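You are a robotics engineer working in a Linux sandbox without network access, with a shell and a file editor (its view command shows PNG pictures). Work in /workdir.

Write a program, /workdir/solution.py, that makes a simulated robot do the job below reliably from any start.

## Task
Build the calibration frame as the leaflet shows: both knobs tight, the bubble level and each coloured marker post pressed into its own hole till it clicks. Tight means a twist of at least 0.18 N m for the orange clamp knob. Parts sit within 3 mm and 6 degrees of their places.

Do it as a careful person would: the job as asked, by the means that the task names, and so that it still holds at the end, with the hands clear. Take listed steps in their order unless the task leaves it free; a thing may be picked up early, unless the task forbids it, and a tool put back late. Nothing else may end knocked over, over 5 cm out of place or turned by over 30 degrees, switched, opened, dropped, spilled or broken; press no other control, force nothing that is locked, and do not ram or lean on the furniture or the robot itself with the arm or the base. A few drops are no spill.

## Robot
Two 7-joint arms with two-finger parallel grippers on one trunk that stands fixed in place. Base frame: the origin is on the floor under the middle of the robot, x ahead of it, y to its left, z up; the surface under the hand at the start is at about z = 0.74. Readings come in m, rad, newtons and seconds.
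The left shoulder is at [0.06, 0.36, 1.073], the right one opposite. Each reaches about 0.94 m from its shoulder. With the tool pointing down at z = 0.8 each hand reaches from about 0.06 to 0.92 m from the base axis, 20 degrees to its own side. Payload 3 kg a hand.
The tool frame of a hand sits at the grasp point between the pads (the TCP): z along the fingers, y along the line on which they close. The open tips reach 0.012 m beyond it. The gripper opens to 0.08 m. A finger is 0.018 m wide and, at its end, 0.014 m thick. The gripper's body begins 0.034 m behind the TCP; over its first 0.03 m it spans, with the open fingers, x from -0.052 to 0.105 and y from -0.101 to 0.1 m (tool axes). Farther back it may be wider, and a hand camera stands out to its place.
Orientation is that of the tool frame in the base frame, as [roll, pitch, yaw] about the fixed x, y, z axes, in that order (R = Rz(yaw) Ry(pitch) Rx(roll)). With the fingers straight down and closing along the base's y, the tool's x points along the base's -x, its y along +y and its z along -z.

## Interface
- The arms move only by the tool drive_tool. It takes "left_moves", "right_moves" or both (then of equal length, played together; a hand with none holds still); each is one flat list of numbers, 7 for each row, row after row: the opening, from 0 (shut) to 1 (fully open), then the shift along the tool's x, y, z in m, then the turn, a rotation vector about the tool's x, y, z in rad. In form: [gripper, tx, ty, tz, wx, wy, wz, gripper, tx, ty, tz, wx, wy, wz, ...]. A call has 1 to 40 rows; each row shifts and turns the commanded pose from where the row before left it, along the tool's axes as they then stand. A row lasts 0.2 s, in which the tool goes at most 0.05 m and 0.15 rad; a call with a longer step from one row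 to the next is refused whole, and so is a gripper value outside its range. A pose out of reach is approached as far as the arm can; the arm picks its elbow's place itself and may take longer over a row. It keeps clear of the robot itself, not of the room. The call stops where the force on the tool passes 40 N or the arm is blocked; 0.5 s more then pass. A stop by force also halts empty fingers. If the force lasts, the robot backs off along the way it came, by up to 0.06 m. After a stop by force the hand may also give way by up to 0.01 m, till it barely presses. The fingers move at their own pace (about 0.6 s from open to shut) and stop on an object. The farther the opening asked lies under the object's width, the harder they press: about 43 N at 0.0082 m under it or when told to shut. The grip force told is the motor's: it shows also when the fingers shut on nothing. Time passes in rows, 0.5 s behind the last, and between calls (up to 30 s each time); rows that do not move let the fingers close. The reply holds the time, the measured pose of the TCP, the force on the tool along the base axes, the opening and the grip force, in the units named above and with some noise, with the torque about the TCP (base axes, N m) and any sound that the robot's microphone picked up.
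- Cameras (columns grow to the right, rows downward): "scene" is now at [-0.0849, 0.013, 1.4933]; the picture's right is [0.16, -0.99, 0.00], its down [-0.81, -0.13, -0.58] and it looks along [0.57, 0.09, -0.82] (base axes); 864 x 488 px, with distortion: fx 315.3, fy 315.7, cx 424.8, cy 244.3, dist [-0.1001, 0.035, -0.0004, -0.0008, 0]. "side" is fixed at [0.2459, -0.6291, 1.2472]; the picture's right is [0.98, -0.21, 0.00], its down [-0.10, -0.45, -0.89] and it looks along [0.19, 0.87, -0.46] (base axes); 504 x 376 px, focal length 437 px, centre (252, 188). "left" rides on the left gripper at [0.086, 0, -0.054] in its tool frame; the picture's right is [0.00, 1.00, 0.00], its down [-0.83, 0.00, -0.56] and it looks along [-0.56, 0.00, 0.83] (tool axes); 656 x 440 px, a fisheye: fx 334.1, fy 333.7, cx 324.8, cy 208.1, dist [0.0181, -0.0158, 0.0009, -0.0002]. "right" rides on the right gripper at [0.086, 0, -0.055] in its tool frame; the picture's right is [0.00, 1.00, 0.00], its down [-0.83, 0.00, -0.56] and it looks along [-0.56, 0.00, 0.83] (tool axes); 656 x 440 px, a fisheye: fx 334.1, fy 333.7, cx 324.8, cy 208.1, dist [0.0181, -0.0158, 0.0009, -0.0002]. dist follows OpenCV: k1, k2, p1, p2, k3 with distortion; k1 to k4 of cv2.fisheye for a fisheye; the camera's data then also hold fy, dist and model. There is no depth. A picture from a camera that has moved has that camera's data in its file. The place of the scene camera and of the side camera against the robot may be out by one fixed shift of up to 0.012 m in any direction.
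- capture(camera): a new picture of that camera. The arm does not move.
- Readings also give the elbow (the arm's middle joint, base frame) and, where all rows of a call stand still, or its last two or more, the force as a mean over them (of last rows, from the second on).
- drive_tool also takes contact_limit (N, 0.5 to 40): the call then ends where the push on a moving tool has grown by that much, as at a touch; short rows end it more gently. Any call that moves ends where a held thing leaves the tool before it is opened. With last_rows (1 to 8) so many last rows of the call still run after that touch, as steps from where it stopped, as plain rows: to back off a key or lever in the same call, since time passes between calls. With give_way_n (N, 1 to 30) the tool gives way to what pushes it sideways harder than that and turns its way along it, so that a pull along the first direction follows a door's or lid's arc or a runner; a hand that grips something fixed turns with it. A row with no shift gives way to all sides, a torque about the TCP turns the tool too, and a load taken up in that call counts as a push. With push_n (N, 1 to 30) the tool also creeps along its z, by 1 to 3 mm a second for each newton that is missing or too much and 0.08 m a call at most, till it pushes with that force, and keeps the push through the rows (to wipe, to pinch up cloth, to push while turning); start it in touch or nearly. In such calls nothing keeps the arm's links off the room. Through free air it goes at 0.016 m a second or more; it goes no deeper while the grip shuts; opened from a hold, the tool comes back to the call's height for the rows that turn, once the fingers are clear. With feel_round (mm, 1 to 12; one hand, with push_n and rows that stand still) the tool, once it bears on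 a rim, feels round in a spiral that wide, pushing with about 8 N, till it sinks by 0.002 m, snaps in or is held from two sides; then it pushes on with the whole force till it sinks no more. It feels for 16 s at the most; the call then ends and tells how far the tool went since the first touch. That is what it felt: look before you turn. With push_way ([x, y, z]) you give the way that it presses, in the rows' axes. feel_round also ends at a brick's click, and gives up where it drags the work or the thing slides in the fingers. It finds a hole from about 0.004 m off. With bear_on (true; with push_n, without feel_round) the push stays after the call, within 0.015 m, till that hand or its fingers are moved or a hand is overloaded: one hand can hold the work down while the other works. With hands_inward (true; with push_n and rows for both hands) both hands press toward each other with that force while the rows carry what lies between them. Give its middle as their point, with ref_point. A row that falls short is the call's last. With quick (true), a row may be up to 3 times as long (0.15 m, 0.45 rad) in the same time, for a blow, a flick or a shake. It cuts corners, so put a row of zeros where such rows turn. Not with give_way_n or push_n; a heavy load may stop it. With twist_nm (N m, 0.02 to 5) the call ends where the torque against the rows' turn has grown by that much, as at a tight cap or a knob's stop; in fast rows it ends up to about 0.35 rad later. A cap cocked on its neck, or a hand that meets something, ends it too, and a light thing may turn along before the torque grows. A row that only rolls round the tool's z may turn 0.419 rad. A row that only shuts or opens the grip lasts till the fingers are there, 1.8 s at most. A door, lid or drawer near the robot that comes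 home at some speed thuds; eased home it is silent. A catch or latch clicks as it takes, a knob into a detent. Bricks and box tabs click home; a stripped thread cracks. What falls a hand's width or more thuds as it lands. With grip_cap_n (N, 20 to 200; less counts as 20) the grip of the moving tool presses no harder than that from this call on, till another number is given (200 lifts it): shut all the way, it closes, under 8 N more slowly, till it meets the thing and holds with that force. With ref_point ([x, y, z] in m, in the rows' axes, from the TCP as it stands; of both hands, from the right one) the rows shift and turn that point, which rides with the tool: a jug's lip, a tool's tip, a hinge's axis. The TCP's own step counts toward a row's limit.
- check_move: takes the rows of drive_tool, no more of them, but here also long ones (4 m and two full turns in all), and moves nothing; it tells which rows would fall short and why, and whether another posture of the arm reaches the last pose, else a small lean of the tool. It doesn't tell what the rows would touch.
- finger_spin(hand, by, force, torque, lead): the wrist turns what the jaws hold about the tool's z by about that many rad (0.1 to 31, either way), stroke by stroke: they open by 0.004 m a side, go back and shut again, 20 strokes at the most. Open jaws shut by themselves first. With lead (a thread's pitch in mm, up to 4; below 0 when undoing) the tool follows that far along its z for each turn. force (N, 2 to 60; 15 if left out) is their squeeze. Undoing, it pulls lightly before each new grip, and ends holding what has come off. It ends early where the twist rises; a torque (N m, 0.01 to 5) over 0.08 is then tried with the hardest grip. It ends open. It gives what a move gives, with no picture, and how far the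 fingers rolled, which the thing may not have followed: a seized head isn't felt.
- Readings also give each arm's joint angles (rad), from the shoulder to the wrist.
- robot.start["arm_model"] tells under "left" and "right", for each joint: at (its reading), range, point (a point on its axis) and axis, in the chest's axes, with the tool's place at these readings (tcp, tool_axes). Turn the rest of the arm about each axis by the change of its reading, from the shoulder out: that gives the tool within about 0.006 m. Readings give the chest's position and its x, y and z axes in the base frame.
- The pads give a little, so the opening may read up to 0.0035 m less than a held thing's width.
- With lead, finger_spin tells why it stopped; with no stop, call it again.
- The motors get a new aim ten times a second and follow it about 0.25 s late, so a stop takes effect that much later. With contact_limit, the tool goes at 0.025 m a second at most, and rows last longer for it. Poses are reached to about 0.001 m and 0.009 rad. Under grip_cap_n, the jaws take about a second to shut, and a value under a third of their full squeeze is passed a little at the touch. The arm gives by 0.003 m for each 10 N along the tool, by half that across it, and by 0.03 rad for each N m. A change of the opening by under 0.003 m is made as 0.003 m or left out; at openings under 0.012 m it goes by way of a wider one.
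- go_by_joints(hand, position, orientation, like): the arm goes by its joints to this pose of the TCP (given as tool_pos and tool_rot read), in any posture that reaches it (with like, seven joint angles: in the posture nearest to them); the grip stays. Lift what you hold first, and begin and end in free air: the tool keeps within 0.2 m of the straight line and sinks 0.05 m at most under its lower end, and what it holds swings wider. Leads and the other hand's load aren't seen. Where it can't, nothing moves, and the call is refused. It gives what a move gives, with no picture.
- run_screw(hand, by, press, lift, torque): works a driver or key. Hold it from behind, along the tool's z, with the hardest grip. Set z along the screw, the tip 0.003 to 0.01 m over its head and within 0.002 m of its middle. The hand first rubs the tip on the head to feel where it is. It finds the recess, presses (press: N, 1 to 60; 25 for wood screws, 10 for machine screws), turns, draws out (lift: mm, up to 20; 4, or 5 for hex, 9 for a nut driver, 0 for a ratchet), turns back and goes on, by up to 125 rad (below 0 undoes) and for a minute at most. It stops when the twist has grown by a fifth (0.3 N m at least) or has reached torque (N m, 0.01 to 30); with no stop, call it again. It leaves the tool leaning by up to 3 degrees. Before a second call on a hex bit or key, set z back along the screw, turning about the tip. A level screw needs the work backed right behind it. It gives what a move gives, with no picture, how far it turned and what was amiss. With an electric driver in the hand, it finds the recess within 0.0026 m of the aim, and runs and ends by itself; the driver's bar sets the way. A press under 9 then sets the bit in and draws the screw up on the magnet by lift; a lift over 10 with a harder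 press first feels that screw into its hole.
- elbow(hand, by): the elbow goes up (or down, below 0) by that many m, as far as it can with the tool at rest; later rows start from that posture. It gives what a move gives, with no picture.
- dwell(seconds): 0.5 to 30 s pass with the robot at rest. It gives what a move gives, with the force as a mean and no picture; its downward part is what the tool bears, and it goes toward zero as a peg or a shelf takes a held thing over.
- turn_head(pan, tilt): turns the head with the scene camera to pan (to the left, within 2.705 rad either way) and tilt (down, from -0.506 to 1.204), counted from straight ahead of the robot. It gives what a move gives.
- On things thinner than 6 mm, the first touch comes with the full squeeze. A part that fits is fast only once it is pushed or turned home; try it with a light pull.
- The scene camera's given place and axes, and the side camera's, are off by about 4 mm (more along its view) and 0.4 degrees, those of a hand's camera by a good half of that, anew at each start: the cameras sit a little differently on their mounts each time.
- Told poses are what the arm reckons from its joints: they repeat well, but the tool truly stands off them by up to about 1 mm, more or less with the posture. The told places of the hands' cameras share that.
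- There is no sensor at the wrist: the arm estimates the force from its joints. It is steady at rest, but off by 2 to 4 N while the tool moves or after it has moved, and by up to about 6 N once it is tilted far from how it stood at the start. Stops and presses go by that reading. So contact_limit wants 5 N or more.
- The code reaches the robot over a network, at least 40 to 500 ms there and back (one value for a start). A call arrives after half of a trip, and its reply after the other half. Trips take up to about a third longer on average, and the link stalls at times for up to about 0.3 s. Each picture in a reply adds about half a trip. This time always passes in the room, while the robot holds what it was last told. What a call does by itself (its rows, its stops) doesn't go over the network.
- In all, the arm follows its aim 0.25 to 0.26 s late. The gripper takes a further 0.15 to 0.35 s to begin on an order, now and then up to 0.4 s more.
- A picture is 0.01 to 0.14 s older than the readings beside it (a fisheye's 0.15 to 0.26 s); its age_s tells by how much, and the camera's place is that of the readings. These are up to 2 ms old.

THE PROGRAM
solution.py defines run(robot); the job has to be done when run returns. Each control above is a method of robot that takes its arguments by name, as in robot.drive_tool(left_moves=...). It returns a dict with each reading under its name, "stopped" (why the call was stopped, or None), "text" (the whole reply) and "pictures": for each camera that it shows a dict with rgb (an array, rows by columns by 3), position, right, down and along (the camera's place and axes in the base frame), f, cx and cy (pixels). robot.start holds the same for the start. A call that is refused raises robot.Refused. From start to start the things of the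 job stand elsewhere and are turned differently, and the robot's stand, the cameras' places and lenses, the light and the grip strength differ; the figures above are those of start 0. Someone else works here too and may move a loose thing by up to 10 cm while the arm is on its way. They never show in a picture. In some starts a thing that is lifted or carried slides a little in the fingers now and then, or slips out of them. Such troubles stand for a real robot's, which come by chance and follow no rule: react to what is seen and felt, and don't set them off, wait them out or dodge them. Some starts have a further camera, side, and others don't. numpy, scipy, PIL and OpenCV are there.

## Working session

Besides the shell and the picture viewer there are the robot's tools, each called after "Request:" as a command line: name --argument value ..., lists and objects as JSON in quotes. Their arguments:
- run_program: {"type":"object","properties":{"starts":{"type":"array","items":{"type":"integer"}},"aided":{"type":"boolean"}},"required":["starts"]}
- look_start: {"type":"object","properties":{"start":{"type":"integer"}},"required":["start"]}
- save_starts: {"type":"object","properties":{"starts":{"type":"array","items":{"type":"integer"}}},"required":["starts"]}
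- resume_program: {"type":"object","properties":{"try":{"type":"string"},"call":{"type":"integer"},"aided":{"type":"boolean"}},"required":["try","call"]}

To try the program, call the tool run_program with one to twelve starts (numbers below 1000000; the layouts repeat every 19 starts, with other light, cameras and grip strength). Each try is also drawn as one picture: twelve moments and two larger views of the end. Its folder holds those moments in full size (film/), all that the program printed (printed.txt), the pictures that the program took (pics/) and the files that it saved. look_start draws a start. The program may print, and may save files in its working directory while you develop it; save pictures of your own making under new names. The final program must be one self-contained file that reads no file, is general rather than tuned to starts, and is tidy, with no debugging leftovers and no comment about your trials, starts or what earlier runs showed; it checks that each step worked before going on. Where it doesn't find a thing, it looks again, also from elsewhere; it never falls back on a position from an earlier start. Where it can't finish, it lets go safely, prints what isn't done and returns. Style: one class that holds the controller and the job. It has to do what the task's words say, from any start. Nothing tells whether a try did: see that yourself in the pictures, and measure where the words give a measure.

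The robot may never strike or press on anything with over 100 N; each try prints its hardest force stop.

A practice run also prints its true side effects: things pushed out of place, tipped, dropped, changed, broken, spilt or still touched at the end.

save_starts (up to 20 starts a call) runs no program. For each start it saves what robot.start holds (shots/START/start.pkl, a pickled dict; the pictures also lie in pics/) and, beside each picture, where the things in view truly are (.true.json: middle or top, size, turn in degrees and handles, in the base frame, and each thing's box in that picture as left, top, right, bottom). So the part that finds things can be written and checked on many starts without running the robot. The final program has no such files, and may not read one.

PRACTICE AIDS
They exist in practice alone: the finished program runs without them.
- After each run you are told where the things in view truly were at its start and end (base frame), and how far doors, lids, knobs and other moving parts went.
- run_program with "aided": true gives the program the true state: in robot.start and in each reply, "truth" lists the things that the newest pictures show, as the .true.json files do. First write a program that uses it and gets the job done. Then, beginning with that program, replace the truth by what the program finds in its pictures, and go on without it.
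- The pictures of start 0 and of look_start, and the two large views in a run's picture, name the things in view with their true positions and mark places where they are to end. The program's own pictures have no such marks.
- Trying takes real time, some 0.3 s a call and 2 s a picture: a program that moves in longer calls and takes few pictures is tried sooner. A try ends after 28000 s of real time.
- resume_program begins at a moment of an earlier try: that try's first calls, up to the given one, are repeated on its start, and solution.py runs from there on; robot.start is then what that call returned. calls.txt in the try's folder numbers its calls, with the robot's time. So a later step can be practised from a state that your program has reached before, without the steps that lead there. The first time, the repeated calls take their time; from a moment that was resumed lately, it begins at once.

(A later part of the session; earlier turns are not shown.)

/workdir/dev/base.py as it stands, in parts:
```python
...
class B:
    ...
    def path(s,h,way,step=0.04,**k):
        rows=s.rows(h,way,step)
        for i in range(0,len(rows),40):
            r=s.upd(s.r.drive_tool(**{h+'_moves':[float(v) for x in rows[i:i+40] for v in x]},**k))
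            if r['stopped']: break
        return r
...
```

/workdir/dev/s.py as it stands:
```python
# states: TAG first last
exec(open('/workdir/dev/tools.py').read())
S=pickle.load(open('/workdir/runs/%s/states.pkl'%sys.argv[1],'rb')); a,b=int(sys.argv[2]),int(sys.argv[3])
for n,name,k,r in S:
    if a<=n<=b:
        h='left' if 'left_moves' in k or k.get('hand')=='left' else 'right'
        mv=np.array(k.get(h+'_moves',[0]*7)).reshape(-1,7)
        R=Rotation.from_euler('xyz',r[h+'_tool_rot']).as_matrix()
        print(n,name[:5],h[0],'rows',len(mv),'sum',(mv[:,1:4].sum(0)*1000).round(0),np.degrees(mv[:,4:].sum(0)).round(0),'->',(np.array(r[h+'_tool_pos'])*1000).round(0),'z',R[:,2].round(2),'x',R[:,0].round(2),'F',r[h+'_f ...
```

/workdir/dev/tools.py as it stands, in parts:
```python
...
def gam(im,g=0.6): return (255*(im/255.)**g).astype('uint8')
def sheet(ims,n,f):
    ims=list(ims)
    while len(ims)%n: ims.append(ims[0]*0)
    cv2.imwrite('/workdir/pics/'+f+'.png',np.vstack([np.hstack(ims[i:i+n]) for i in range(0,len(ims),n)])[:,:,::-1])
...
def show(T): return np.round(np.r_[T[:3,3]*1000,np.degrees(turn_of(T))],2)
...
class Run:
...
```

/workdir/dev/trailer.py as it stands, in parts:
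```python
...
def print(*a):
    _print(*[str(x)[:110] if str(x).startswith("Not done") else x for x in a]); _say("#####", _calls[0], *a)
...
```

```bash
cd /workdir; sed -n 1,300p dev/d_robot.py
```

```text
# ---------------------------------------------------------------- the controller and the job

HOVER = 0.05
STILL = np.zeros(6)
STROKE, FIRST_STROKES = STROKE_SPINS * SPINS[1], 8
LOOSE = WHEEL + 0.008
SETBACKS = 8
VIEWPOINTS = ((0.44, 0.40, 0.28, 0.0), (0.56, 0.25, 0.24, 0.0), (0.58, 0.32, 0.28, -1.5),
              (0.56, 0.05, 0.26, 1.1), (0.42, 0.02, 0.29, 0.0))


def glide(hand, start, goal, stride):
    """Tool poses from start to goal along a straight line, turning the way that the wrist can."""
    swing = posture(hand, goal)[2] - posture(hand, start)[2]
    lean, shift = turn_of(inverse(start) @ flat(0, 0, 0, -swing) @ goal), goal[:3, 3] - start[:3, 3]
    count = int(max(norm(shift) / stride, (abs(swing) + norm(lean)) / 0.13)) + 1
    return np.array([pose(start[:3, 3] + t * shift, (flat(0, 0, 0, t * swing) @ start @ pose(turn=t * lean))[:3, :3])
                     for t in np.linspace(0, 1, count + 1)])


def gap_between(first, second):
    """How far two poses are apart, with a turn counted at a finger's length."""
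    return norm(first[:3, 3] - second[:3, 3]) + 0.04 * norm(turn_of(inverse(first) @ second))


def entry_height(name):
    """How far above its seat a part first meets what it is fitted to."""
    if name in ARMS or name in KNOBS:
        return STUD_TOP - (PLATE if name in ARMS else BAR_TOP)
    return PIN if name in POSTS else SOCKET_TOP - PLATE


class FrameBuilder:
    """Moves the robot and does the job. A setback is raised as a RuntimeError and leads to a fresh look."""

    def __init__(self, robot):
        self.robot, self.reading = robot, robot.start
        self.openings = dict.fromkeys(HANDS, WIDEST)
        self.fixes, self.table_colours = {}, {}
        self.scene = self.load = None
        self.snapped = False
        self.placed, self.tight = set(), []
        self.surveys = 0

    # ------------------------------------------------------------ moving

    def tool(self, hand):
        axes = Rotation.from_euler("xyz", self.reading[f"{hand}_tool_rot"]).as_matrix()
        return pose(self.reading[f"{hand}_tool_pos"], axes)

    def height(self, hand):
        return self.reading[f"{hand}_tool_pos"][2]

    def holds(self, hand, width):
        return max(width - 0.005, 0.0015) < self.reading[f"{hand}_opening"] < width + 0.0025

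    def play(self, hand, rows, **options):
        """Plays rows of opening, shift and turn; tells whether they were stopped."""
        for first in range(0, len(rows), 40):
            moves = np.array(rows[first:first + 40]) / (WIDEST, 1, 1, 1, 1, 1, 1)
            self.reading = self.robot.drive_tool(**{f"{hand}_moves": moves.ravel().tolist()}, **options)
            self.snapped |= any(sound in str(self.reading.get("heard")) for sound in ("snap", "click"))
            load = self.load
            if load and (self.reading[f"{load.hand}_opening"] < max(min(load.grip.width, 0.012) - 0.005, 0.0015)
                         or load.hand == hand and "left the tool" in str(self.reading["stopped"])):
                self.load = None
                raise RuntimeError(f"the {load.name} slipped out of the fingers")
            if self.reading["stopped"]:
                return True
        return False

    def drive(self, hand, steps, **options):
        return self.play(hand, [(self.openings[hand], *step) for step in steps], **options)

    def jaws(self, hand, opening):
        self.openings[hand] = opening
        self.drive(hand, [STILL])

    def nudge(self, hand, shift, stride=0.04, **options):
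        """Shifts the commanded pose along the base's axes."""
        count = int(norm(shift) / stride) + 1
        return self.drive(hand, [(*(shift @ self.tool(hand)[:3, :3] / count), 0, 0, 0)] * count, **options)

    def fail(self, hand, tool, reason):
        """Notes a tool pose that did not work, so that the next plan takes another."""
        if self.scene:
            self.scene.failures.append((hand, tool))
        raise RuntimeError(reason)

    def move(self, hand, goal, stride=0.04, **options):
        if gap_between(self.tool(hand), goal) > 0.0005:
            path = glide(hand, self.tool(hand), goal, stride)
            steps = [(*step[:3, 3], *turn_of(step)) for step in inverse(path[:-1]) @ path[1:]]
            if self.drive(hand, steps, **options):
                self.fail(hand, goal, f"the {hand} hand was stopped on its way")

    def creep(self, hand, goal):
        """Goes slowly among the things, and gives up at a touch."""
        self.move(hand, goal, 0.02, contact_limit=12)

    def settle(self, hand, goal):
        """Goes to a pose close by and corrects what is left over."""
        for _ in range(3):
            self.creep(hand, goal)
        if gap_between(self.tool(hand), goal) > 0.004:
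            self.fail(hand, goal, f"the {hand} hand falls short of its aim")

    def travel(self, hand, goal, opening=None, descend=True):
        """Goes to a pose over everything that lies between, no higher than that needs."""
        start, load, points = self.tool(hand), self.load, hand_cloud(max(self.openings[hand], opening or 0, 0.04))
        if load and load.hand == hand:
            points = np.vstack([points, carry(load.frame, cloud(load.name, 0.01))])
        path = glide(hand, start, goal, 0.01)
        level = (path[:, 2, 3] + intrusion(relief(self.scene, [load and load.name])[1], path, points)).max() + 0.01
        up, over = (moved(end, max(level - end[2, 3], 0) * EZ) for end in (start, goal))
        self.move(hand, up, 0.02)
        self.openings[hand] = opening or self.openings[hand]
        self.move(hand, over)
        if descend:
            self.creep(hand, goal)

    def park(self, hand):
        if gap_between(self.tool(hand), PARKED[hand]) > 0.03:
            self.travel(hand, PARKED[hand], WIDEST)
            self.raise_elbow(hand)

    def raise_elbow(self, hand):
        with suppress(self.robot.Refused):
            self.reading = self.robot.elbow(hand=hand, by=0.15)

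    def lower(self, hand, height, stride=0.002):
        """Feels its way down to a height; tells how far above it the tool has come to rest."""
        for _ in range(5):
            before = self.height(hand)
            if before - height < 0.0005:
                break
            self.nudge(hand, (height - before) * EZ, stride, contact_limit=6)
            if before - self.height(hand) < 0.001:
                break
        return self.height(hand) - height

    def press(self, hand, most):
        """Presses down step by step until a snap is heard or the force is reached, then eases off."""
        resting, start, total = self.reading[f"{hand}_ft_force"][2], self.height(hand), 0.0
        while not self.snapped and total < 0.016 and self.reading[f"{hand}_ft_force"][2] - resting < most:
            total += 0.0015
            if self.nudge(hand, -0.0015 * EZ):
                return
        self.nudge(hand, (total - (start - self.height(hand))) * EZ, 0.004)

    # ------------------------------------------------------------ looking

    def look(self, hand, table=None):
        self.reading = self.robot.dwell(seconds=0.5)
        picture = self.robot.capture(camera=hand)["pictures"][hand]
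        blockers = [(self.tool(seen), (PALM[:2] if seen == hand else PALM + CAMERA)
                     + finger_solids(self.reading[f"{seen}_opening"])) for seen in HANDS]
        return changed(make_view(picture, self.fixes.get(hand, SAME), blockers, table), tool=self.tool(hand))

    def survey(self):
        """Looks over the whole table with both hands, from other places each time."""
        views, old = {hand: [] for hand in HANDS}, self.scene
        for hand in HANDS:
            self.move(hand, moved(self.tool(hand), max(1.1 - self.height(hand), 0) * EZ))
        for hand in HANDS:
            self.move(hand, PARKED[hand])
        for hand in HANDS:
            for x, y, height, yaw in VIEWPOINTS:
                x, yaw = x + (0, 0.05, -0.05)[self.surveys % 3], yaw + (0, 0.4, -0.4)[self.surveys % 3]
                self.move(hand, flat(x, SIDE[hand] * y, TABLE + height, SIDE[hand] * yaw) @ DOWN)
                views[hand].append(self.look(hand))
            self.move(hand, PARKED[hand])
            self.raise_elbow(hand)
            self.table_colours[hand] = np.median([view.table for view in views[hand]], 0)
        self.surveys += 1
        scene = take_stock(sum(views.values(), []), self.placed)
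        landmarks = {name: frame for name, frame in scene.poses.items() if name not in (*LEAFLETS, *POSTS)}
        if not self.fixes and len(landmarks) > 2:
            self.fixes = {hand: calibrate(views[hand], landmarks) for hand in HANDS}
            scene = take_stock(sum(views.values(), []), self.placed)
        self.scene = changed(scene, failures=old.failures if old else [], site=None)
        self.tight = [knob for knob in self.tight if knob in scene.fitted]
        self.update({})

    def update(self, poses):
        """Takes new poses over; what is fitted keeps to its seat."""
        self.scene.poses.update(poses)
        for name in self.scene.fitted:
            if name not in ARMS:
                self.scene.poses[name] = self.scene.poses[base_of(name)] @ seat_of(name)

    def locate(self, hand, name):
        """Finds a loose part where it is expected or nearby, if need be from higher up."""
        expected = self.scene.poses[name]
        others = {other: frame for other, frame in self.scene.poses.items() if other != name}
        near = CELLS[(norm(CELLS - carry(expected, middle_of(name))) < 0.22) & (self.scene.depth.ravel() > 0)]
        for rise in (0, 0.13):
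            self.move(hand, moved(self.tool(hand), rise * EZ))
            views = [self.look(hand)]
            score, frame = best_fit(views, name, [expected], others)
            if score < 0.58:
                score, frame = best_fit(views, name, [expected, *search(masked(views, others), name, near)], others)
            if score > (EXPECTED if gap_between(frame, expected) < 0.004 else FOUND):
                return self.update({name: frame})
        raise RuntimeError(f"the {name} is not where it was")

    def track(self, view, names):
        """Refines where these parts of the frame are, moving them as one."""
        parts = {name: self.scene.poses[name] for name in names}
        best = (0, None)
        for shift in (0 * EZ, *0.006 * spokes(6)):
            if best[0] < 0.6:
                start = {name: moved(frame, shift) for name, frame in parts.items()}
                best = max(best, fit([view], start, self.scene.poses, trust=0.3), key=lambda entry: entry[0])
        if best[0] < 0.37:
            raise RuntimeError("the frame is not where it was")
        self.update(best[1])

    def measure_load(self, views, play=None):
        """Finds the held part in the fingers; tells how far it has moved there, or None if it doesn't show."""
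        load, tool = self.load, self.tool(self.load.hand)
        score, frame = find_held(views, load.name, tool, tool @ load.frame, play_of(load.name, tool, play))
        if score < 0.18:
            return None
        self.update({load.name: frame})
        load.frame, before = inverse(tool) @ frame, load.frame
        return gap_between(load.frame, before)

    # ------------------------------------------------------------ taking and putting down

    def close_on(self, hand, tool, grip):
        """Comes down from above a grip's tool pose and shuts the jaws."""
        self.settle(hand, moved(tool, HOVER * EZ))
        if self.lower(hand, tool[2, 3], 0.005) > 0.002:
            self.fail(hand, tool, f"the {hand} fingers met something on their way down")
        self.creep(hand, moved(tool, (self.height(hand) - tool[2, 3]) * EZ))
        self.jaws(hand, 0)
        if not self.holds(hand, grip.width):
            self.fail(hand, tool, f"the {hand} jaws did not shut on the part as planned")

    def take(self, name, plan):
        """Picks a part up for the hand that will place it. False if it has been moved and needs a new plan."""
        if not self.load:
            hand, expected = plan.picker, self.scene.poses[name] @ plan.pick
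            self.park(OTHER[hand])
            self.travel(hand, moved(expected, HOVER * EZ), plan.grip.opening)
            self.locate(hand, name)
            tool = self.scene.poses[name] @ plan.pick
            if gap_between(tool, expected) > 0.006:
                return False
            self.close_on(hand, tool, plan.grip)
            self.load = SimpleNamespace(name=name, hand=hand, grip=plan.grip, frame=inverse(plan.pick))
            self.nudge(hand, 0.015 * EZ, 0.005)
        if plan.placer != self.load.hand:
            self.hand_over()
        self.load.frame = self.load.frame @ flat(0, 0, 0, yaw_of(inverse(plan.place @ self.load.frame)))
        return True

    def present(self, taker, hold, opening):
        """Holds a post out to the other hand until it shows as planned; gives that hand's tool pose on it."""
        load, giver = self.load, self.load.hand
        for _ in range(3):
            meeting = plan_meeting(self.scene, load.name, {giver: inverse(load.frame), taker: hold})
            self.travel(giver, meeting @ inverse(load.frame))
            self.travel(taker, meeting @ hold @ pose(-0.12 * EZ), opening)
            self.settle(taker, meeting @ hold @ pose(-HOVER * EZ))
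            views = [self.look(hand, self.table_colours[hand]) for hand in HANDS]
            change = self.measure_load(views, (0.001, 0.002, 0.12))
            if change is None:
                break
            if change < 0.014:
                return self.tool(giver) @ load.frame @ hold
            self.move(taker, self.tool(taker) @ pose(-0.09 * EZ), 0.02)
            self.park(taker)
        raise RuntimeError(f"the {load.name} is not held as it should be")

    def hand_over(self):
        """Passes a post on: one hand has it by the collar, the other from the ball's end."""
        load, giver = self.load, self.load.hand
        taker, grip = OTHER[giver], grips_of(load.name, not load.grip.upright)[0]
        hold = grip.tools[len(grip.tools) // 2]
        if load.grip.upright:
            load.frame = inverse(load.grip.tools[len(SPINS) // 2])
        try:
            tool = self.present(taker, hold, grip.opening)
            self.settle(taker, tool @ pose(-HOVER * EZ))
            self.settle(taker, tool)
            self.jaws(taker, 0)
            if not self.holds(taker, grip.width):
                self.fail(taker, tool, f"the {taker} hand missed the {load.name}")
            self.load = SimpleNamespace(name=load.name, hand=taker, grip=grip, frame=inverse(hold))
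            self.jaws(giver, load.grip.opening)
        finally:
            free = OTHER[self.load.hand] if self.load else taker
            if gap_between(self.tool(free), PARKED[free]) > 0.03:
                self.jaws(free, max(self.openings[free], grip.opening))
                self.move(free, self.tool(free) @ pose(-0.12 * EZ), 0.02)
        self.park(giver)
```

```bash
cd /workdir; sed -n 301,560p dev/d_robot.py; cat dev/trailer.py
```

```text
    def let_go(self, hand, opening):
        self.load = None
        self.jaws(hand, opening)
        self.nudge(hand, HOVER * EZ, 0.015)

    def put_down(self, spot, plan):
        """Sets the held part down on the table and looks where it has come to lie."""
        load, tool = self.load, spot @ plan.place
        sag = max(TABLE - carry(tool @ load.frame, cloud(load.name))[:, 2].min(), 0)
        self.travel(load.hand, moved(tool, (sag + 0.018) * EZ))
        self.settle(load.hand, moved(tool, (sag + 0.018) * EZ))
        if self.lower(load.hand, tool[2, 3] - 0.0003) > sag + 0.012:
            self.fail(load.hand, tool, f"something lies where the {load.name} was to go")
        self.update({load.name: spot})
        self.let_go(load.hand, load.grip.opening)
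        self.locate(load.hand, load.name)

    def picks(self, name):
        load = self.load
        return [(0, load.hand, load.grip, None)] if load else list(picks_of(self.scene, name))

    def set_aside(self, name):
        """Lays a part on a free place, or first a neighbour that keeps the hands from it."""
        scene, middle = self.scene, self.scene.poses[name][:3, 3]
        loose = [part for part in PARTS if part not in scene.fitted and norm(scene.poses[part][:3, 3] - middle) < 0.2]
        for part in [name] if self.load else sorted(loose, key=lambda part: norm(scene.poses[part][:3, 3] - middle)):
            plan, spot = plan_aside(scene, part, self.picks(part))
            if np.isfinite(plan.cost):
                return self.take(part, plan) and self.put_down(spot, plan)
        raise RuntimeError(f"neither hand can move the {name}")

    # ------------------------------------------------------------ fitting

    def seat(self, name):
        return self.scene.poses[base_of(name)] @ seat_of(name)

    def aim(self, name, rise=0.0):
        """The tool pose that puts the held part so far above its seat."""
        return moved(self.seat(name) @ inverse(self.load.frame), rise * EZ)

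    def bases(self, name):
        return [base_of(name)] if name in POSTS else ["corner"] + [arm for arm in ARMS if arm in self.scene.fitted]

    def sink_by_feel(self, name, hand):
        """Lowers an arm, a knob or the level, feeling round wherever it bears on a rim."""
        floor, slack = (0.004, 0.0035) if name in KNOBS else (0.0, 0.004)
        self.settle(hand, self.aim(name, entry_height(name) + 0.004))
        for _ in range(4):
            if self.lower(hand, self.aim(name, floor - 0.001)[2, 3]) < slack + 0.001:
                return
            self.drive(hand, [STILL] * 10, push_n=12 if name in ARMS else 8, feel_round=5 if name in ARMS else 4,
                       push_way=(-self.tool(hand)[2, :3]).tolist())
        self.fail(hand, self.aim(name), f"the {name} does not go down onto its seat")

    def sink_by_sight(self, name, hand, view):
        """Brings a post's pin into its hole along the line of sight, on which the picture can't tell its distance."""
        load, eye = self.load, carry(inverse(view.tool), view.eye[:3, 3])
        for attempt in range(10):
            sight = self.aim(name)[:3, :3] @ unit(load.frame[:3, 3] - eye)
            self.settle(hand, moved(self.aim(name, PIN), -0.008 * sight))
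            view = self.look(hand)
            score, frame = held_fit([view], name, view.tool @ load.frame, play_of(name, view.tool), carry(view.tool, PAD))
            if score > 0.12:
                load.frame = inverse(view.tool) @ frame
                self.update({name: frame})
            self.track(view, self.bases(name))
            offset = 0.0004 * np.sqrt(attempt) * spokes(13)[5 * attempt % 13]
            self.settle(hand, moved(self.aim(name, PIN), offset - 0.007 * sight))
            self.nudge(hand, 0.009 * sight, 0.001, contact_limit=6)
            above = self.lower(hand, self.aim(name)[2, 3])
            if above < 0.0045 or self.snapped:
                return
            load.frame = moved(load.frame, (PIN - above) / sight[2] * sight @ self.tool(hand)[:3, :3])
            self.nudge(hand, 0.005 * EZ)
        self.fail(hand, self.aim(name), f"the {name} does not find its hole")

    def fit_held(self, name):
        """Fits the held part, lets go of it and checks it by sight."""
        hand, grip, entry = self.load.hand, self.load.grip, entry_height(name)
        if name in ARMS:
            outside = unit(self.seat(name)[:3, 0] - self.scene.poses["corner"][:3, :2].sum(1))
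            self.travel(hand, moved(self.aim(name, entry + 0.03), 0.045 * outside), descend=False)
        else:
            self.travel(hand, self.aim(name, entry + 0.018))
        view = self.look(hand)
        if (self.measure_load([view]) or 0) > 0.02 and name not in POSTS:
            return self.set_aside(name)
        self.track(view, self.bases(name))
        self.creep(hand, moved(self.aim(name), (self.height(hand) - self.aim(name)[2, 3]) * EZ))
        self.snapped = False
        if name in POSTS:
            self.sink_by_sight(name, hand, view)
        else:
            self.sink_by_feel(name, hand)
        self.update({name: self.seat(name)})
        self.scene.fitted.append(name)
        self.placed.add(name)
        self.load = None
        if name in KNOBS:
            self.nudge(hand, -0.0005 * EZ)
            self.strokes(hand, FIRST_STROKES)
        elif name not in ARMS:
            self.press(hand, 24)
        self.let_go(hand, grip.opening)
        if (name in POSTS or name == "level") and not self.snapped:
            self.press_from_above(name, hand)
        self.confirm(name, hand)

    def press_from_above(self, name, hand):
        """Presses a part that has not clicked yet with the shut fingertips."""
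        top = carry(self.seat(name), cloud(name)[:, 2].max() * EZ)
        tool = moved(self.tool(hand), top - carry(self.tool(hand), 0.012 * EZ))
        self.jaws(hand, 0)
        self.settle(hand, moved(tool, 0.008 * EZ))
        self.lower(hand, tool[2, 3])
        self.press(hand, 30)
        self.nudge(hand, 0.03 * EZ, 0.015)
        self.jaws(hand, 0.05)

    def confirm(self, name, hand):
        view = self.look(hand)
        self.track(view, self.bases(name))
        score, frame = seated_fit([view], name, self.seat(name), self.scene.poses)
        if score < EXPECTED:
            raise RuntimeError(f"the {name} does not show on its seat")
        self.update({name: frame})

    # ------------------------------------------------------------ the knobs

    def strokes(self, hand, count, lean=0.0):
        """Grips a knob, leans on it by so much, turns it, lets go and turns back, so many times."""
        step, push = np.array([0, 0, PITCH / (2 * np.pi), 0, 0, 1]) * STROKE / 3, np.array([0, 0, lean, 0, 0, 0])
        forth = [(0, *STILL), (0, *push)] + [(0, *step)] * 3
        back = [(0, *-push), (LOOSE, *STILL)] + [(LOOSE, *-step)] * 3
        if self.play(hand, (forth + back) * (count - 1) + forth, grip_cap_n=34) or not self.holds(hand, WHEEL):
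            raise RuntimeError("the jaws lost the knob")
        self.play(hand, back, grip_cap_n=200)

    def resists(self, hand, tool):
        """Turns a knob slowly by one stroke; tells whether it stood against that with more than the tight twist."""
        self.jaws(hand, 0)
        stopped = self.drive(hand, [(0, 0, 0, 0, 0, STROKE / 8)] * 8, twist_nm=1.25 * TIGHT)
        self.jaws(hand, LOOSE)
        self.move(hand, tool)
        self.settle(hand, tool)
        return stopped

    def screw_down(self, hand, knob, tool):
        """Runs a knob down its thread, leaning on it so that the corner stays square, until it is tight."""
        self.strokes(hand, int(2 * np.pi * THREAD / PITCH / STROKE) - FIRST_STROKES - 3)
        stops = 0
        for _ in range(8):
            self.settle(hand, tool)
            self.strokes(hand, 5, 0.0035)
            stops += self.resists(hand, tool)
            if stops == 3:
                return
        raise RuntimeError(f"the {knob} does not get tight")

    def tighten(self):
        """One hand holds the frame by its long arm while the other screws both knobs tight."""
        cost, holder, hold, tools = plan_tightening(self.scene)
        if np.isinf(cost):
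            raise RuntimeError("the hands can't hold the frame and turn the knobs where it stands")
        turner, grip = OTHER[holder], grips_of("first knob")[0]
        self.park(turner)
        self.travel(holder, moved(self.scene.poses["long arm"] @ hold, HOVER * EZ), grip.opening)
        self.track(self.look(holder), self.bases("level"))
        self.close_on(holder, self.scene.poses["long arm"] @ hold, grips_of("long arm")[0])
        for knob in [knob for knob in KNOBS if knob not in self.tight]:
            self.travel(turner, moved(self.seat(knob) @ tools[knob], HOVER * EZ), grip.opening)
            self.track(self.look(turner), self.bases(knob))
            tool = moved(self.seat(knob) @ tools[knob], 0.0015 * EZ)
            self.close_on(turner, tool, grip)
            self.screw_down(turner, knob, tool)
            self.tight.append(knob)
            self.let_go(turner, grip.opening)
            self.confirm(knob, turner)
        self.park(turner)
        self.let_go(holder, grip.opening)

    # ------------------------------------------------------------ the job

    def open_points(self):
        fitted = self.scene.fitted if self.scene else []
        return ([f"the {name} is not fitted" for name in PARTS if name not in fitted]
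                + [f"the {knob} is not tight" for knob in KNOBS if knob not in self.tight])

    def advance(self):
        """Does the next thing that the leaflet's order and the state of the table call for."""
        scene = self.scene
        for name in ("corner", *PARTS):
            if name not in scene.poses:
                raise RuntimeError(f"the {name} is not to be seen")
        if scene.site is None:
            scene.site = scene.poses["corner"] if scene.fitted else plan_site(scene)[1]
            if scene.site is None:
                raise RuntimeError("there is no room to build the frame")
        for name in PARTS:
            if name not in scene.fitted and in_the_way(scene, name, scene.site, 0.011):
                return self.set_aside(name)
        if not scene.fitted and gap_between(scene.poses["corner"], scene.site) > 0.012:
            plan = plan_carry(scene, "corner", picks_of(scene, "corner"), scene.site)
            if np.isinf(plan.cost):
                raise RuntimeError("neither hand can bring the corner piece to its place")
            return self.take("corner", plan) and self.put_down(scene.site, plan)
        if set(KNOBS) <= set(scene.fitted) and len(self.tight) < len(KNOBS):
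            return self.tighten()
        name = next(name for name in PARTS if name not in scene.fitted)
        plan = plan_fit(scene, name)
        if np.isinf(plan.cost):
            return self.set_aside(name)
        return self.take(name, plan) and self.fit_held(name)

    def free_hands(self):
        """Lets go of the work, lays a held part down and takes both hands up."""
        for hand in HANDS:
            if not (self.load and self.load.hand == hand):
                self.jaws(hand, max(self.openings[hand], min(self.reading[f"{hand}_opening"] + PLAY, WIDEST), 0.033))
            if self.height(hand) < TABLE + 0.12:
                self.nudge(hand, 0.04 * EZ, 0.01)
        if self.load:
            self.park(OTHER[self.load.hand])
            self.set_aside(self.load.name)

    def run(self):
        surveyed, setbacks = False, 0
        for _ in range(120):
            try:
                if not surveyed:
                    if self.scene:
                        self.free_hands()
                    self.survey()
                    if not self.open_points():
                        return
                    surveyed = True
                self.advance()
                surveyed = bool(self.open_points())
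            except (RuntimeError, self.robot.Refused) as setback:
                print(f"Setback: {setback}.")
                surveyed, setbacks = False, setbacks + 1
                if setbacks > SETBACKS:
                    break
        self.give_up()

    def give_up(self):
        """Sets down whatever is still held, clears the hands and says what is left to do."""
        with suppress(RuntimeError, self.robot.Refused):
            if self.load:
                self.lower(self.load.hand, TABLE + 0.015, 0.005)
                self.let_go(self.load.hand, self.load.grip.opening)
            self.free_hands()
            for hand in HANDS:
                self.park(hand)
        print("Not done: " + "; ".join(self.open_points() or ["the last check"]) + ".")


def run(robot):
    FrameBuilder(robot).run()


# ======== development trailer
import sys as _sys, pickle as _pk, time as _tm, traceback as _tb
_L = []
_STOP = globals().get("_STOP", {})
def _say(*a):
    _L.append(" ".join(str(x) for x in a))
def _f(v):
    if isinstance(v, np.ndarray):
        if v.shape == (4, 4): return "<%s y%.0f t%.0f>" % (np.round(v[:3, 3] * 1000, 1).tolist(), np.degrees(yaw_of(v)), np.degrees(np.arccos(min(1, abs(v[2, 2])))))
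        return str(np.round(v, 4).tolist())
    if isinstance(v, (float, np.floating)): return "%.4f" % v
    if isinstance(v, Plan): return "plan(%.1f %s %s w%s)" % (v.cost, v.picker, v.placer, v.grip.width)
    if isinstance(v, (str, int, bool, type(None), np.bool_)): return str(v)
    return "."
_depth = [0]; _calls = [0]; _pics = []; _events = []
def _wrap(name, enter):
    old = getattr(FrameBuilder, name)
    def new(self, *a, **k):
        head = " " * _depth[0] + name + "(" + ",".join(_f(x) for x in a) + ")"
        if enter: _say("%d %.0fs" % (_calls[0], self.reading["time"]), head)
        _depth[0] += 1
        try: r = old(self, *a, **k)
        finally: _depth[0] -= 1
        if not enter:
            h = a[0] if a and isinstance(a[0], str) and a[0] in HANDS else None
            x = "" if not h else " z=%.1f F=%s o=%.1f g=%s" % (1000 * (self.height(h) - TABLE), self.reading[h + "_ft_force"], 1000 * self.reading[h + "_opening"], self.reading[h + "_finger_force"])
            if name == "resists":
                if _L[-1].startswith("  tw"): _L[-1] += " %d" % r
                else: _say("  tw %d" % r)
            else: _say("%d" % _calls[0], head, "->", _f(r), x)
        return r
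    setattr(FrameBuilder, name, new)
for _n in "survey take hand_over put_down set_aside fit_held press_from_above confirm tighten free_hands give_up".split(): _wrap(_n, True)
for _n in "lower press measure_load resists close_on".split(): _wrap(_n, False)
_fit = fit; _quiet = [False]
_fh = find_held
def find_held(views, name, tool, expected, play):
    r = _fh(views, name, tool, expected, play); d = inverse(tool) @ r[1] @ inverse(expected) @ tool
    _say("      held p%d" % views[0].number, name, "%.2f" % r[0], np.round((carry(d, PAD) - PAD) * 1000, 1).tolist(), np.round(np.degrees(turn_of(d)), 1).tolist())
    _events.append(([v.number for v in views], {name: expected}, {}, (), dict(centre=carry(tool, PAD), tool=tool, play=play), (r[0], {name: r[1]})))
    return r
_hf = held_fit
def held_fit(views, name, start, slack, centre):
    r = _hf(views, name, start, slack, centre)
    if _sys._getframe(1).f_code.co_name == "sink_by_sight":
        tool = views[0].tool; tr = [x for x in _truth[0] or [] if name.split()[0] in x["name"] and "post" in x["name"]]
        _say("      pin p%d" % views[0].number, name, "%.2f" % r[0], np.round((inverse(tool) @ r[1] - inverse(tool) @ start)[:3, 3] * 1000, 1).tolist(), "at", np.round((inverse(tool) @ r[1])[:3, 3] * 1000, 1).tolist(), "tilt %.1f" % np.degrees(np.arccos(r[1][2, 2])), tr and tr[0]["tilt"])
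        _events.append(([v.number for v in views], {name: start}, {}, (), dict(centre=centre, tool=tool), (r[0], {name: r[1]})))
    return r
def fit(views, parts, others, *a, **k):
    r = _fit(views, parts, others, *a, **k)
    if len(views) <= 2:
        n = list(parts)[0]; d = (carry(r[1][n], middle_of(n)) - carry(parts[n], middle_of(n))) * 1000
        _say("      fit p%d" % views[0].number, "+".join(x[:6] for x in parts), "%.2f" % r[0], np.round(d, 1).tolist(), np.round(np.degrees(turn_of(r[1][n] @ inverse(parts[n]))), 1).tolist())
        _events.append(([v.number for v in views], parts, dict(others), a, k, r))
    return r
_mv = make_view
def make_view(picture, fix, blockers, table=None):
    v = _mv(picture, fix, blockers, table); v.number = len(_pics)
    _pics.append((picture, fix, [(t, [tuple(x) for x in s]) for t, s in blockers], table, _truth[0]))
    return v
_truth = [None]; _states = []
SETBACKS = 6
class _Robot:
    def __init__(s, r): s.r = r; s.start = r.start; s.Refused = r.Refused
    def __getattr__(s, name):
        def call(**k):
            _calls[0] += 1
            r = getattr(s.r, name)(**k)
            if r.get("truth"): _truth[0] = r["truth"]
            if name != "capture": _states.append((_calls[0], name, k, {a: b for a, b in r.items() if a not in ("pictures", "truth")}))
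            ex = [l.split("; the commanded")[0] for l in r["text"].split("\n") if not l.startswith(("time", "left", "right", "chest", "head", "stops so")) and "changed by as much" not in l and not ("twist_nm" in k and "stopped" in l and ("twist" in l or "torque" in l))]
            if name != "capture" and ex: _say("   !", _calls[0], ex)
            return r
        return call
_print = print
def print(*a):
    _print(*[str(x)[:110] if str(x).startswith("Not done") else x for x in a]); _say("#####", _calls[0], *a)
def run(robot):
    b = FrameBuilder(_Robot(robot)); t = _tm.time()
    try:
        globals().get("_main", lambda b: b.run())(b)
    except Exception:
        print(_tb.format_exc()[-900:])
    finally:
        _print("calls", _calls[0], "pics", len(_pics), "sim %.0f real %.0f cpu %.0f" % (b.reading["time"], _tm.time() - t, _tm.process_time()), "asides", sum("set_aside" in l for l in _L))
        open("log.txt", "w").write("\n".join(_L) + "\n")
        _pk.dump(_states, open("states.pkl", "wb"))
        _pk.dump((_pics, _events, b.scene and vars(b.scene), b.fixes, b.table_colours), open("data.pkl", "wb"))
```

```bash
cd /workdir; ls runs | tail -20; ls runs/033_start13; cut -c1-220 runs/033_start13/log.txt | head -120; cat dev/tools.py
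```

```text
026_start3
026_start5
026_start6
026_start7
026_start8
026_start9
027_start2
028_start2
029_start2
030_start3
031_start2
032_start2
033_start1
033_start12
033_start13
033_start14
033_start15
033_start16
033_start4
033_start8
calls.txt
data.pkl
film
film.png
log.txt
pics
printed.txt
solution.py
states.pkl
0 0s survey()
38 72s take(corner,plan(0.7 left left w0.037))
      fit p10 corner 0.83 [0.4, 0.1, 0.1] [-0.0, -0.0, 0.1]
46   lower(left,0.7672,0.0050) -> 0.0005  z=27.7 F=[1.0, 1.2, 1.3] o=50.9 g=0.1
48  close_on(left,<[616.5, 187.9, 767.2] y153 t0>,.) -> None  z=26.4 F=[0.1, 3.2, 0.8] o=38.0 g=25.0
49 121s put_down(<[500.0, 225.0, 740.0] y-60 t0>,plan(0.7 left left w0.037))
56  lower(left,0.7675) -> 0.0005  z=28.0 F=[-0.9, 1.0, -4.5] o=38.0 g=25.3
      fit p11 corner 0.84 [1.2, 0.0, -0.1] [-0.0, -0.0, -0.2]
60 137s take(long arm,plan(1.0 left left w0.026))
      fit p12 long a 0.75 [-0.1, 0.9, 0.0] [-0.0, -0.0, -0.0]
69   lower(left,0.7678,0.0050) -> 0.0000  z=27.8 F=[0.1, -0.2, 0.1] o=39.9 g=0.0
71  close_on(left,<[746.2, 423.2, 767.8] y-7 t0>,.) -> None  z=27.7 F=[0.4, -0.2, -0.2] o=25.8 g=25.0
72 161s fit_held(long arm)
   ! 73 ['stopped in row 2 (left hand): the held thing left the tool']
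##### 73 Setback: the long arm slipped out of the fingers.
73 163s free_hands()
76 167s survey()
113 242s set_aside(long arm)
113 242s  take(short arm,plan(3.9 left left w0.026))
      fit p23 short  0.70 [0.3, 0.2, 0.0] [0.0, 0.0, 0.0]
121    lower(left,0.7676,0.0050) -> -0.0007  z=26.9 F=[-1.9, -0.2, 1.1] o=39.9 g=0.1
123   close_on(left,<[624.9, 347.0, 767.6] y176 t0>,.) -> None  z=26.9 F=[-0.7, 0.7, 1.0] o=25.8 g=25.0
124 284s  put_down(<[520.0, 300.0, 740.0] y90 t0>,plan(3.9 left left w0.026))
132   lower(left,0.7675) -> -0.0000  z=27.5 F=[-0.9, 0.5, 0.3] o=25.8 g=25.2
      fit p24 short  0.71 [0.4, 0.9, -0.1] [0.0, 0.0, -0.2]
136 301s set_aside(long arm)
##### 136 Setback: neither hand can move the long arm.
136 301s free_hands()
139 307s survey()
176 376s set_aside(long arm)
##### 176 Setback: neither hand can move the long arm.
176 376s free_hands()
178 399s survey()
214 465s set_aside(long arm)
##### 214 Setback: neither hand can move the long arm.
214 465s free_hands()
216 489s survey()
252 558s set_aside(long arm)
##### 252 Setback: neither hand can move the long arm.
252 558s free_hands()
254 584s survey()
291 652s set_aside(long arm)
##### 291 Setback: neither hand can move the long arm.
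291 652s free_hands()
293 678s survey()
329 744s set_aside(long arm)
##### 329 Setback: neither hand can move the long arm.
329 744s give_up()
329 744s  free_hands()
##### 331 Not done: the long arm is not fitted; the short arm is not fitted; the first knob is not fitted; the second knob is not fitted; the level is not fitted; the green post is not fitted; the red post is not fitted;
import glob,pickle,sys
src=''.join(open('/workdir/dev/'+f).read() for f in sorted(__import__('os').listdir('/workdir/dev')) if f[1]=='_' and f[0] in 'abcd' and f.endswith('.py'))
exec(src)
np.set_printoptions(precision=4,suppress=True,linewidth=200)
def mount_of(start,h):
    p=start['pictures'][h]; told=pose(p['position'],np.stack([p[k] for k in ('right','down','along')],1))
    return inverse(pose(start[h+'_tool_pos'],Rotation.from_euler('xyz',start[h+'_tool_rot']).as_matrix()))@told
def lv(f,mount,fix=np.eye(4)):
    r=pickle.load(open(f,'rb')); h,p=list(r['pictures'].items())[0]
    v=make_view(p,fix,[(eye_of(p)@inverse(mount),PALM[:2]+finger_solids(r['last'][h+'_opening']))]); v.rgb=p['rgb']; v.truth=r.get('truth'); return v
def gam(im,g=0.6): return (255*(im/255.)**g).astype('uint8')
def sheet(ims,n,f):
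    ims=list(ims)
    while len(ims)%n: ims.append(ims[0]*0)
    cv2.imwrite('/workdir/pics/'+f+'.png',np.vstack([np.hstack(ims[i:i+n]) for i in range(0,len(ims),n)])[:,:,::-1])
def draw(v,items,k=2,blockers=[]):
    im=cv2.resize(gam(v.rgb),None,fx=k,fy=k,interpolation=cv2.INTER_CUBIC)
    for name,T in items:
        e=find_edges(v,name,T,2,[(t,SHAPES[n].solids) for n,t in items if n!=name]+blockers)
        for u,w in zip(project(v,e[:,:3]),e[:,7]):
            cv2.circle(im,tuple(int(round(x)) for x in (u+0.5)*k-0.5),1,(255,0,255) if w>0.15 else (0,255,255),-1)
    return np.ascontiguousarray(im[::-1,::-1])
def show(T): return np.round(np.r_[T[:3,3]*1000,np.degrees(turn_of(T))],2)
def survey_of(n,fix=None):
    st,out=pickle.load(open(glob.glob('/workdir/runs/019_start%d/survey.pkl'%n)[0],'rb')); vs=[]; truth={}
    for h,p,last,t in out:
        v=make_view(p,np.eye(4) if fix is None else fix[h],[(eye_of(p)@inverse(mount_of(st,h)),PALM[:2]+finger_solids(last[h+'_opening']))]); v.rgb=p['rgb']; v.side=h; vs.append(v)
        for x in t: truth[x['name'],tuple(x['centre'])]=x
    return vs,list(truth.values())
def true_poses(truth):
    out={}; k=0
    for t in truth:
        n,c,a=t['name'],np.array(t['centre']),np.radians(t['yaw'])
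        base=flat(c[0],c[1],TABLE,a)
        if 'corner' in n: out['corner']=base@pose((-0.0305,-0.0305,0))
        elif 'frame arm' in n: out[n.split()[0]+' arm']=base@pose((-(ARMS[n.split()[0]+' arm'][0]+BAR_START)/2,0,0))
        elif 'knob' in n and k<2: out[list(KNOBS)[k]]=base; k+=1
        elif 'level' in n: out['level']=base
        elif 'post' in n:
            m=n.split()[0]+' post'
            out[m]=flat(c[0],c[1],c[2]-POSTS[m][2]/2) if t['tilt']<20 else flat(c[0],c[1],TABLE,a+np.pi)@pose((-POSTS[m][2]/2,0,0))@SHAPES[m].rests[0]
        elif 'calibration' in n: out['leaflet']=flat(c[0],c[1],TABLE,a+np.pi/2)@pose((-0.0965,0,0))@SHAPES['leaflet'].rests[0]
    if 'blue post' in out: out['rack']=flat(out['blue post'][0,3]-0.048,out['blue post'][1,3],TABLE)
    return out
class Run:
    def __init__(s,tag):
        s.dir=glob.glob('/workdir/runs/%s'%tag)[0]
        s.pics,s.events,s.scene,s.fixes,s.tables=pickle.load(open(s.dir+'/data.pkl','rb'))
    def view(s,n):
        p,fix,bl,table,truth=s.pics[n]
        v=make_view(p,fix,[(t,[Solid(*x) for x in ss]) for t,ss in bl],table); v.rgb=p['rgb']; v.truth=truth; v.number=n; v.tools=[t for t,_ in bl]; v.k=int(len(bl[0][1])>len(bl[1][1])); v.tool=v.tools[v.k]; return v
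    def fits(s,n): return [e for e in s.events if n in e[0]]
    def best(s,n):
        out={}
        for e in s.fits(n):
            for name,T in e[5][1].items():
                if name not in out or e[5][0]>out[name][0]: out[name]=(e[5][0],T)
        return out
    def im(s,n,k=1.5,crop=None):
        v=s.view(n); im=draw(v,[(a,b[1]) for a,b in s.best(n).items()],k)
        cv2.putText(im,'p%d'%n,(10,30),0,1,(255,255,255),2)
        return im
    def refix(s,fixes):
        for n in range(len(s.pics)):
            k=int(len(s.pics[n][2][0][1])>len(s.pics[n][2][1][1])); p=list(s.pics[n]); p[1]=fixes[HANDS[k]]; s.pics[n]=tuple(p)
```

```bash
cd /workdir; python dev/s.py 033_start13 66 76; python - <<'E'
import sys; sys.path.insert(0,'dev')
exec(open('dev/tools.py').read())
r=Run('033_start13')
for n,T in r.scene['poses'].items(): print(n,show(T))
for t in r.pics[-1][4]: print(t['name'],t['centre'],t.get('yaw'),t.get('tilt'))
sheet([np.ascontiguousarray(gam(r.pics[n][0]['rgb'])[::-1,::-1]) for n in (12,13,14,15)],2,'v')
E
```

```text
66 drive l rows 1 sum [-0. -0.  0.] [ 0.  0. -0.] -> [745. 424. 818.] z [ 0. -0. -1.] x [ 0.99 -0.12  0.  ] F [0.2, 0.5, 0.9] o 0.0399  
67 drive l rows 1 sum [1. 0. 0.] [ 0. -0.  0.] -> [746. 423. 817.] z [-0.01  0.   -1.  ] x [ 0.99 -0.13 -0.01] F [0.9, 0.6, -0.1] o 0.0399  
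68 drive l rows 10 sum [ 0.  0. 49.] [0. 0. 0.] -> [746. 423. 769.] z [-0.  0. -1.] x [ 0.99 -0.13 -0.  ] F [0.4, 0.3, 0.9] o 0.0399  
69 drive l rows 1 sum [0. 0. 1.] [0. 0. 0.] -> [747. 423. 768.] z [-0.  0. -1.] x [ 0.99 -0.13 -0.  ] F [0.1, -0.2, 0.1] o 0.0399  
70 drive l rows 1 sum [-1. -0.  0.] [-0.  0. -0.] -> [746. 423. 768.] z [-0.  0. -1.] x [ 0.99 -0.13 -0.  ] F [0.1, -0.2, -0.1] o 0.0399  
71 drive l rows 1 sum [0. 0. 0.] [0. 0. 0.] -> [746. 423. 768.] z [-0.  0. -1.] x [ 0.99 -0.13 -0.  ] F [0.4, -0.2, -0.2] o 0.0258  
72 drive l rows 4 sum [ -0.  -0. -15.] [0. 0. 0.] -> [746. 424. 782.] z [ 0.  0. -1.] x [ 0.99 -0.13  0.  ] F [-1.2, 2.3, -2.1] o 0.0258  
73 drive l rows 2 sum [  0.  -0. -38.] [0. 0. 0.] -> [746. 423. 821.] z [-0.  0. -1.] x [ 0.99 -0.13 -0.  ] F [-0.2, 1.1, 1.3] o 0.0 stopped in row 2 (left hand): the held thing left the tool; the comman 
74 drive l rows 1 sum [0. 0. 0.] [0. 0. 0.] -> [746. 423. 820.] z [-0.  0. -1.] x [ 0.99 -0.13 -0.  ] F [-0.3, 1.2, 1.1] o 0.0331  
75 drive l rows 5 sum [ -0.  -0. -40.] [0. 0. 0.] -> [746. 423. 861.] z [-0.  0. -1.] x [ 0.99 -0.13 -0.  ] F [-1.5, 1.2, 1.5] o 0.0331  
76 drive r rows 1 sum [0. 0. 0.] [0. 0. 0.] -> [ 301. -550. 1102.] z [ 0.  0. -1.] x [-1. -0. -0.] F [-0.4, -1.9, 0.8] o 0.0802  
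leaflet [ 857.74 -800.96  740.19    0.08   34.99   -0.41]
other leaflet [748.07 101.82 741.2    2.19  35.22  -7.85]
rack [ 644.2  -180.07  740.36   -0.01   -0.07    0.08]
corner [500.8  224.99 739.56   0.06  -0.01 -59.95]
red post [ 596.49 -180.14  744.82    0.03   -0.1     0.17]
white post [ 740.05 -180.49  745.15   -0.01   -0.08    0.08]
blue post [ 692.55 -180.25  744.65    0.05   -0.1     0.24]
long arm [ 825.36  416.82  752.89   -2.36 -126.18  126.19]
short arm [520.52 300.37 740.1   -0.03   0.03  89.72]
first knob [629.44 -39.58 739.89  -0.     0.     0.  ]
second knob [555.62  34.69 739.89  -0.     0.     0.  ]
level [672.34  19.44 740.11   0.    -0.     0.  ]
green post [ 616.6  -252.43  746.92  -14.48   85.89   15.32]
yellow post [ 848.79 -152.95  746.91   90.84   48.7   -94.88]
steel corner piece [0.542, 0.214, 0.758] -60.0 0
long frame arm [0.69, 0.409, 0.753] 178.0 90
short frame arm [0.52, 0.4, 0.753] 90.0 0
orange clamp knob [0.556, 0.035, 0.746] 131.0 0
orange clamp knob [0.63, -0.04, 0.746] -28.0 0
bubble level [0.673, 0.019, 0.75] -30.0 0
yellow marker post [0.831, -0.182, 0.748] 55.0 88
red marker post [0.597, -0.18, 0.791] 180.0 0
green marker post [0.644, -0.243, 0.748] -167.0 87
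blue marker post [0.693, -0.18, 0.797] 180.0 0
white marker post [0.741, -0.18, 0.785] 180.0 0
```

View /workdir/pics/v.png

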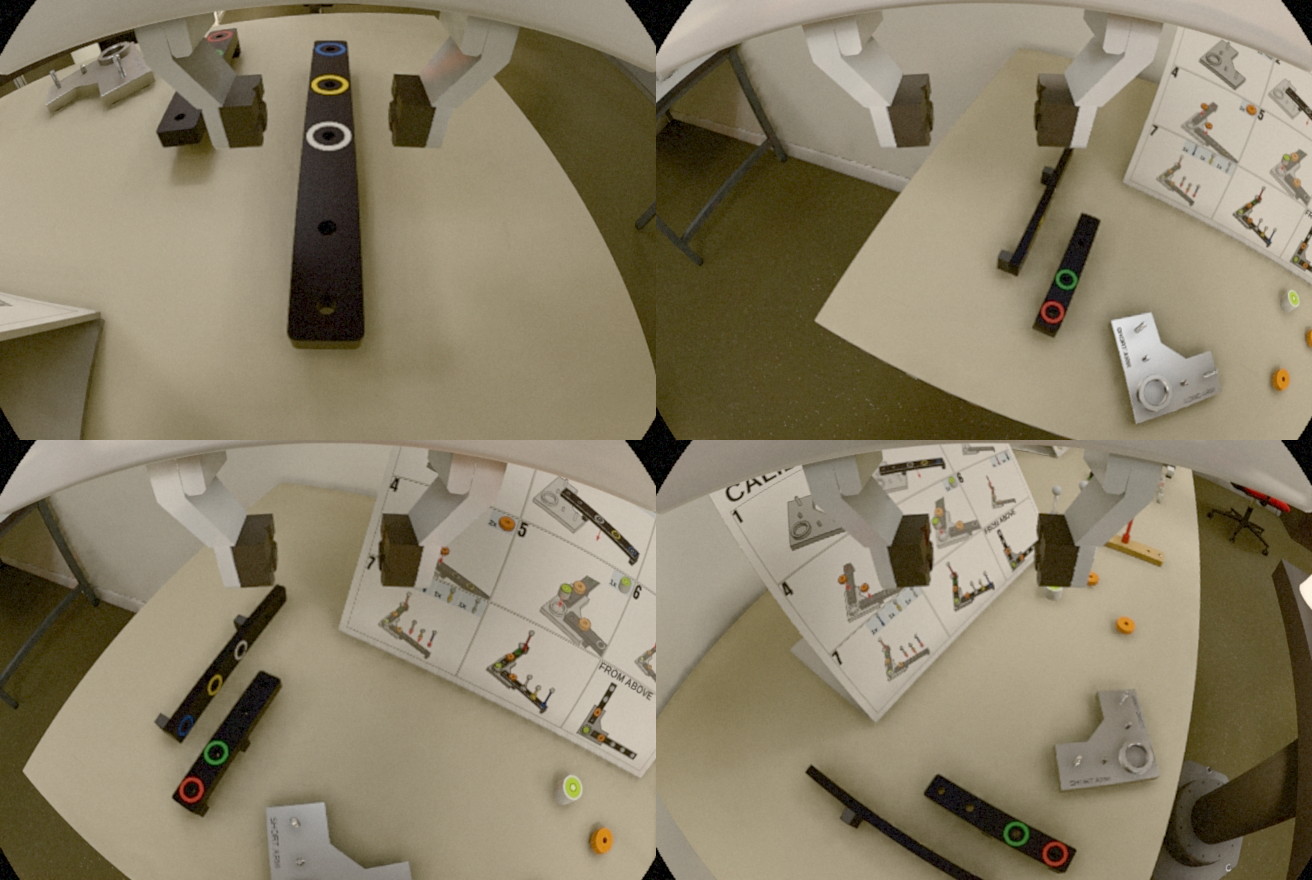

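```bash
cd /workdir; ls runs | wc -l; grep -H "Setback" runs/*/printed.txt | grep -v "neither hand" | cut -c6-120 | sort | uniq -c | awk '{$1=$1};1' | tail -70
```

```text
67
6 021_start0/printed.txt:Setback: the frame is not where it was.
2 021_start0/printed.txt:Setback: the long arm slipped out of the fingers.
1 022_start1/printed.txt:Setback: the corner is not to be seen.
1 022_start1/printed.txt:Setback: the first knob is not held as it should be.
1 022_start1/printed.txt:Setback: the level is not held as it should be.
1 022_start2/printed.txt:Setback: the corner is not to be seen.
1 022_start2/printed.txt:Setback: the first knob is not to be seen.
1 022_start2/printed.txt:Setback: the level is not held as it should be.
3 022_start4/printed.txt:Setback: the level is not held as it should be.
1 022_start5/printed.txt:Setback: the corner is not to be seen.
2 022_start5/printed.txt:Setback: the level is not held as it should be.
3 023_start2/printed.txt:Setback: the green post is not held as it should be.
3 023_start3/printed.txt:Setback: the green post is not held as it should be.
1 023_start6/printed.txt:Setback: the green post is not held as it should be.
1 023_start6/printed.txt:Setback: the red post is not held as it should be.
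1 023_start6/printed.txt:Setback: the second knob does not get tight.
1 023_start7/printed.txt:Setback: the corner slipped out of the fingers.
1 023_start7/printed.txt:Setback: the second knob does not get tight.
1 023_start7/printed.txt:Setback: the short arm slipped out of the fingers.
3 023_start8/printed.txt:Setback: the green post is not held as it should be.
1 023_start9/printed.txt:Setback: the corner slipped out of the fingers.
1 023_start9/printed.txt:Setback: the left hand was stopped on its way.
1 023_start9/printed.txt:Setback: the short arm slipped out of the fingers.
1 026_start0/printed.txt:Setback: the corner slipped out of the fingers.
1 026_start0/printed.txt:Setback: the first knob does not show on its seat.
3 026_start0/printed.txt:Setback: the frame is not where it was.
1 026_start0/printed.txt:Setback: the green post does not find its hole.
2 026_start11/printed.txt:Setback: the corner slipped out of the fingers.
2 026_start2/printed.txt:Setback: the corner is not to be seen.
3 026_start2/printed.txt:Setback: the first knob is not to be seen.
2 026_start2/printed.txt:Setback: the green post does not find its hole.
2 026_start5/printed.txt:Setback: the first knob is not to be seen.
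1 026_start5/printed.txt:Setback: the green post does not find its hole.
1 026_start5/printed.txt:Setback: the long arm slipped out of the fingers.
2 026_start5/printed.txt:Setback: the red post does not find its hole.
1 026_start5/printed.txt:Setback: the white post does not find its hole.
1 026_start6/printed.txt:Setback: the frame is not where it was.
1 026_start6/printed.txt:Setback: the green post does not find its hole.
1 026_start6/printed.txt:Setback: the green post slipped out of the fingers.
1 026_start6/printed.txt:Setback: the yellow post slipped out of the fingers.
1 026_start7/printed.txt:Setback: the short arm slipped out of the fingers.
1 026_start9/printed.txt:Setback: the blue post does not find its hole.
1 026_start9/printed.txt:Setback: the long arm slipped out of the fingers.
6 027_start2/printed.txt:Setback: the right hand falls short of its aim.
1 027_start2/printed.txt:Setback: the right hand was stopped on its way.
1 033_start1/printed.txt:Setback: the white post does not show on its seat.
1 033_start12/printed.txt:Setback: the right hand was stopped on its way.
1 033_start12/printed.txt:Setback: the white post does not find its hole.
1 033_start13/printed.txt:Setback: the long arm slipped out of the fingers.
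1 033_start15/printed.txt:Setback: the green post slipped out of the fingers.
1 033_start16/printed.txt:Setback: the jaws lost the knob.
```

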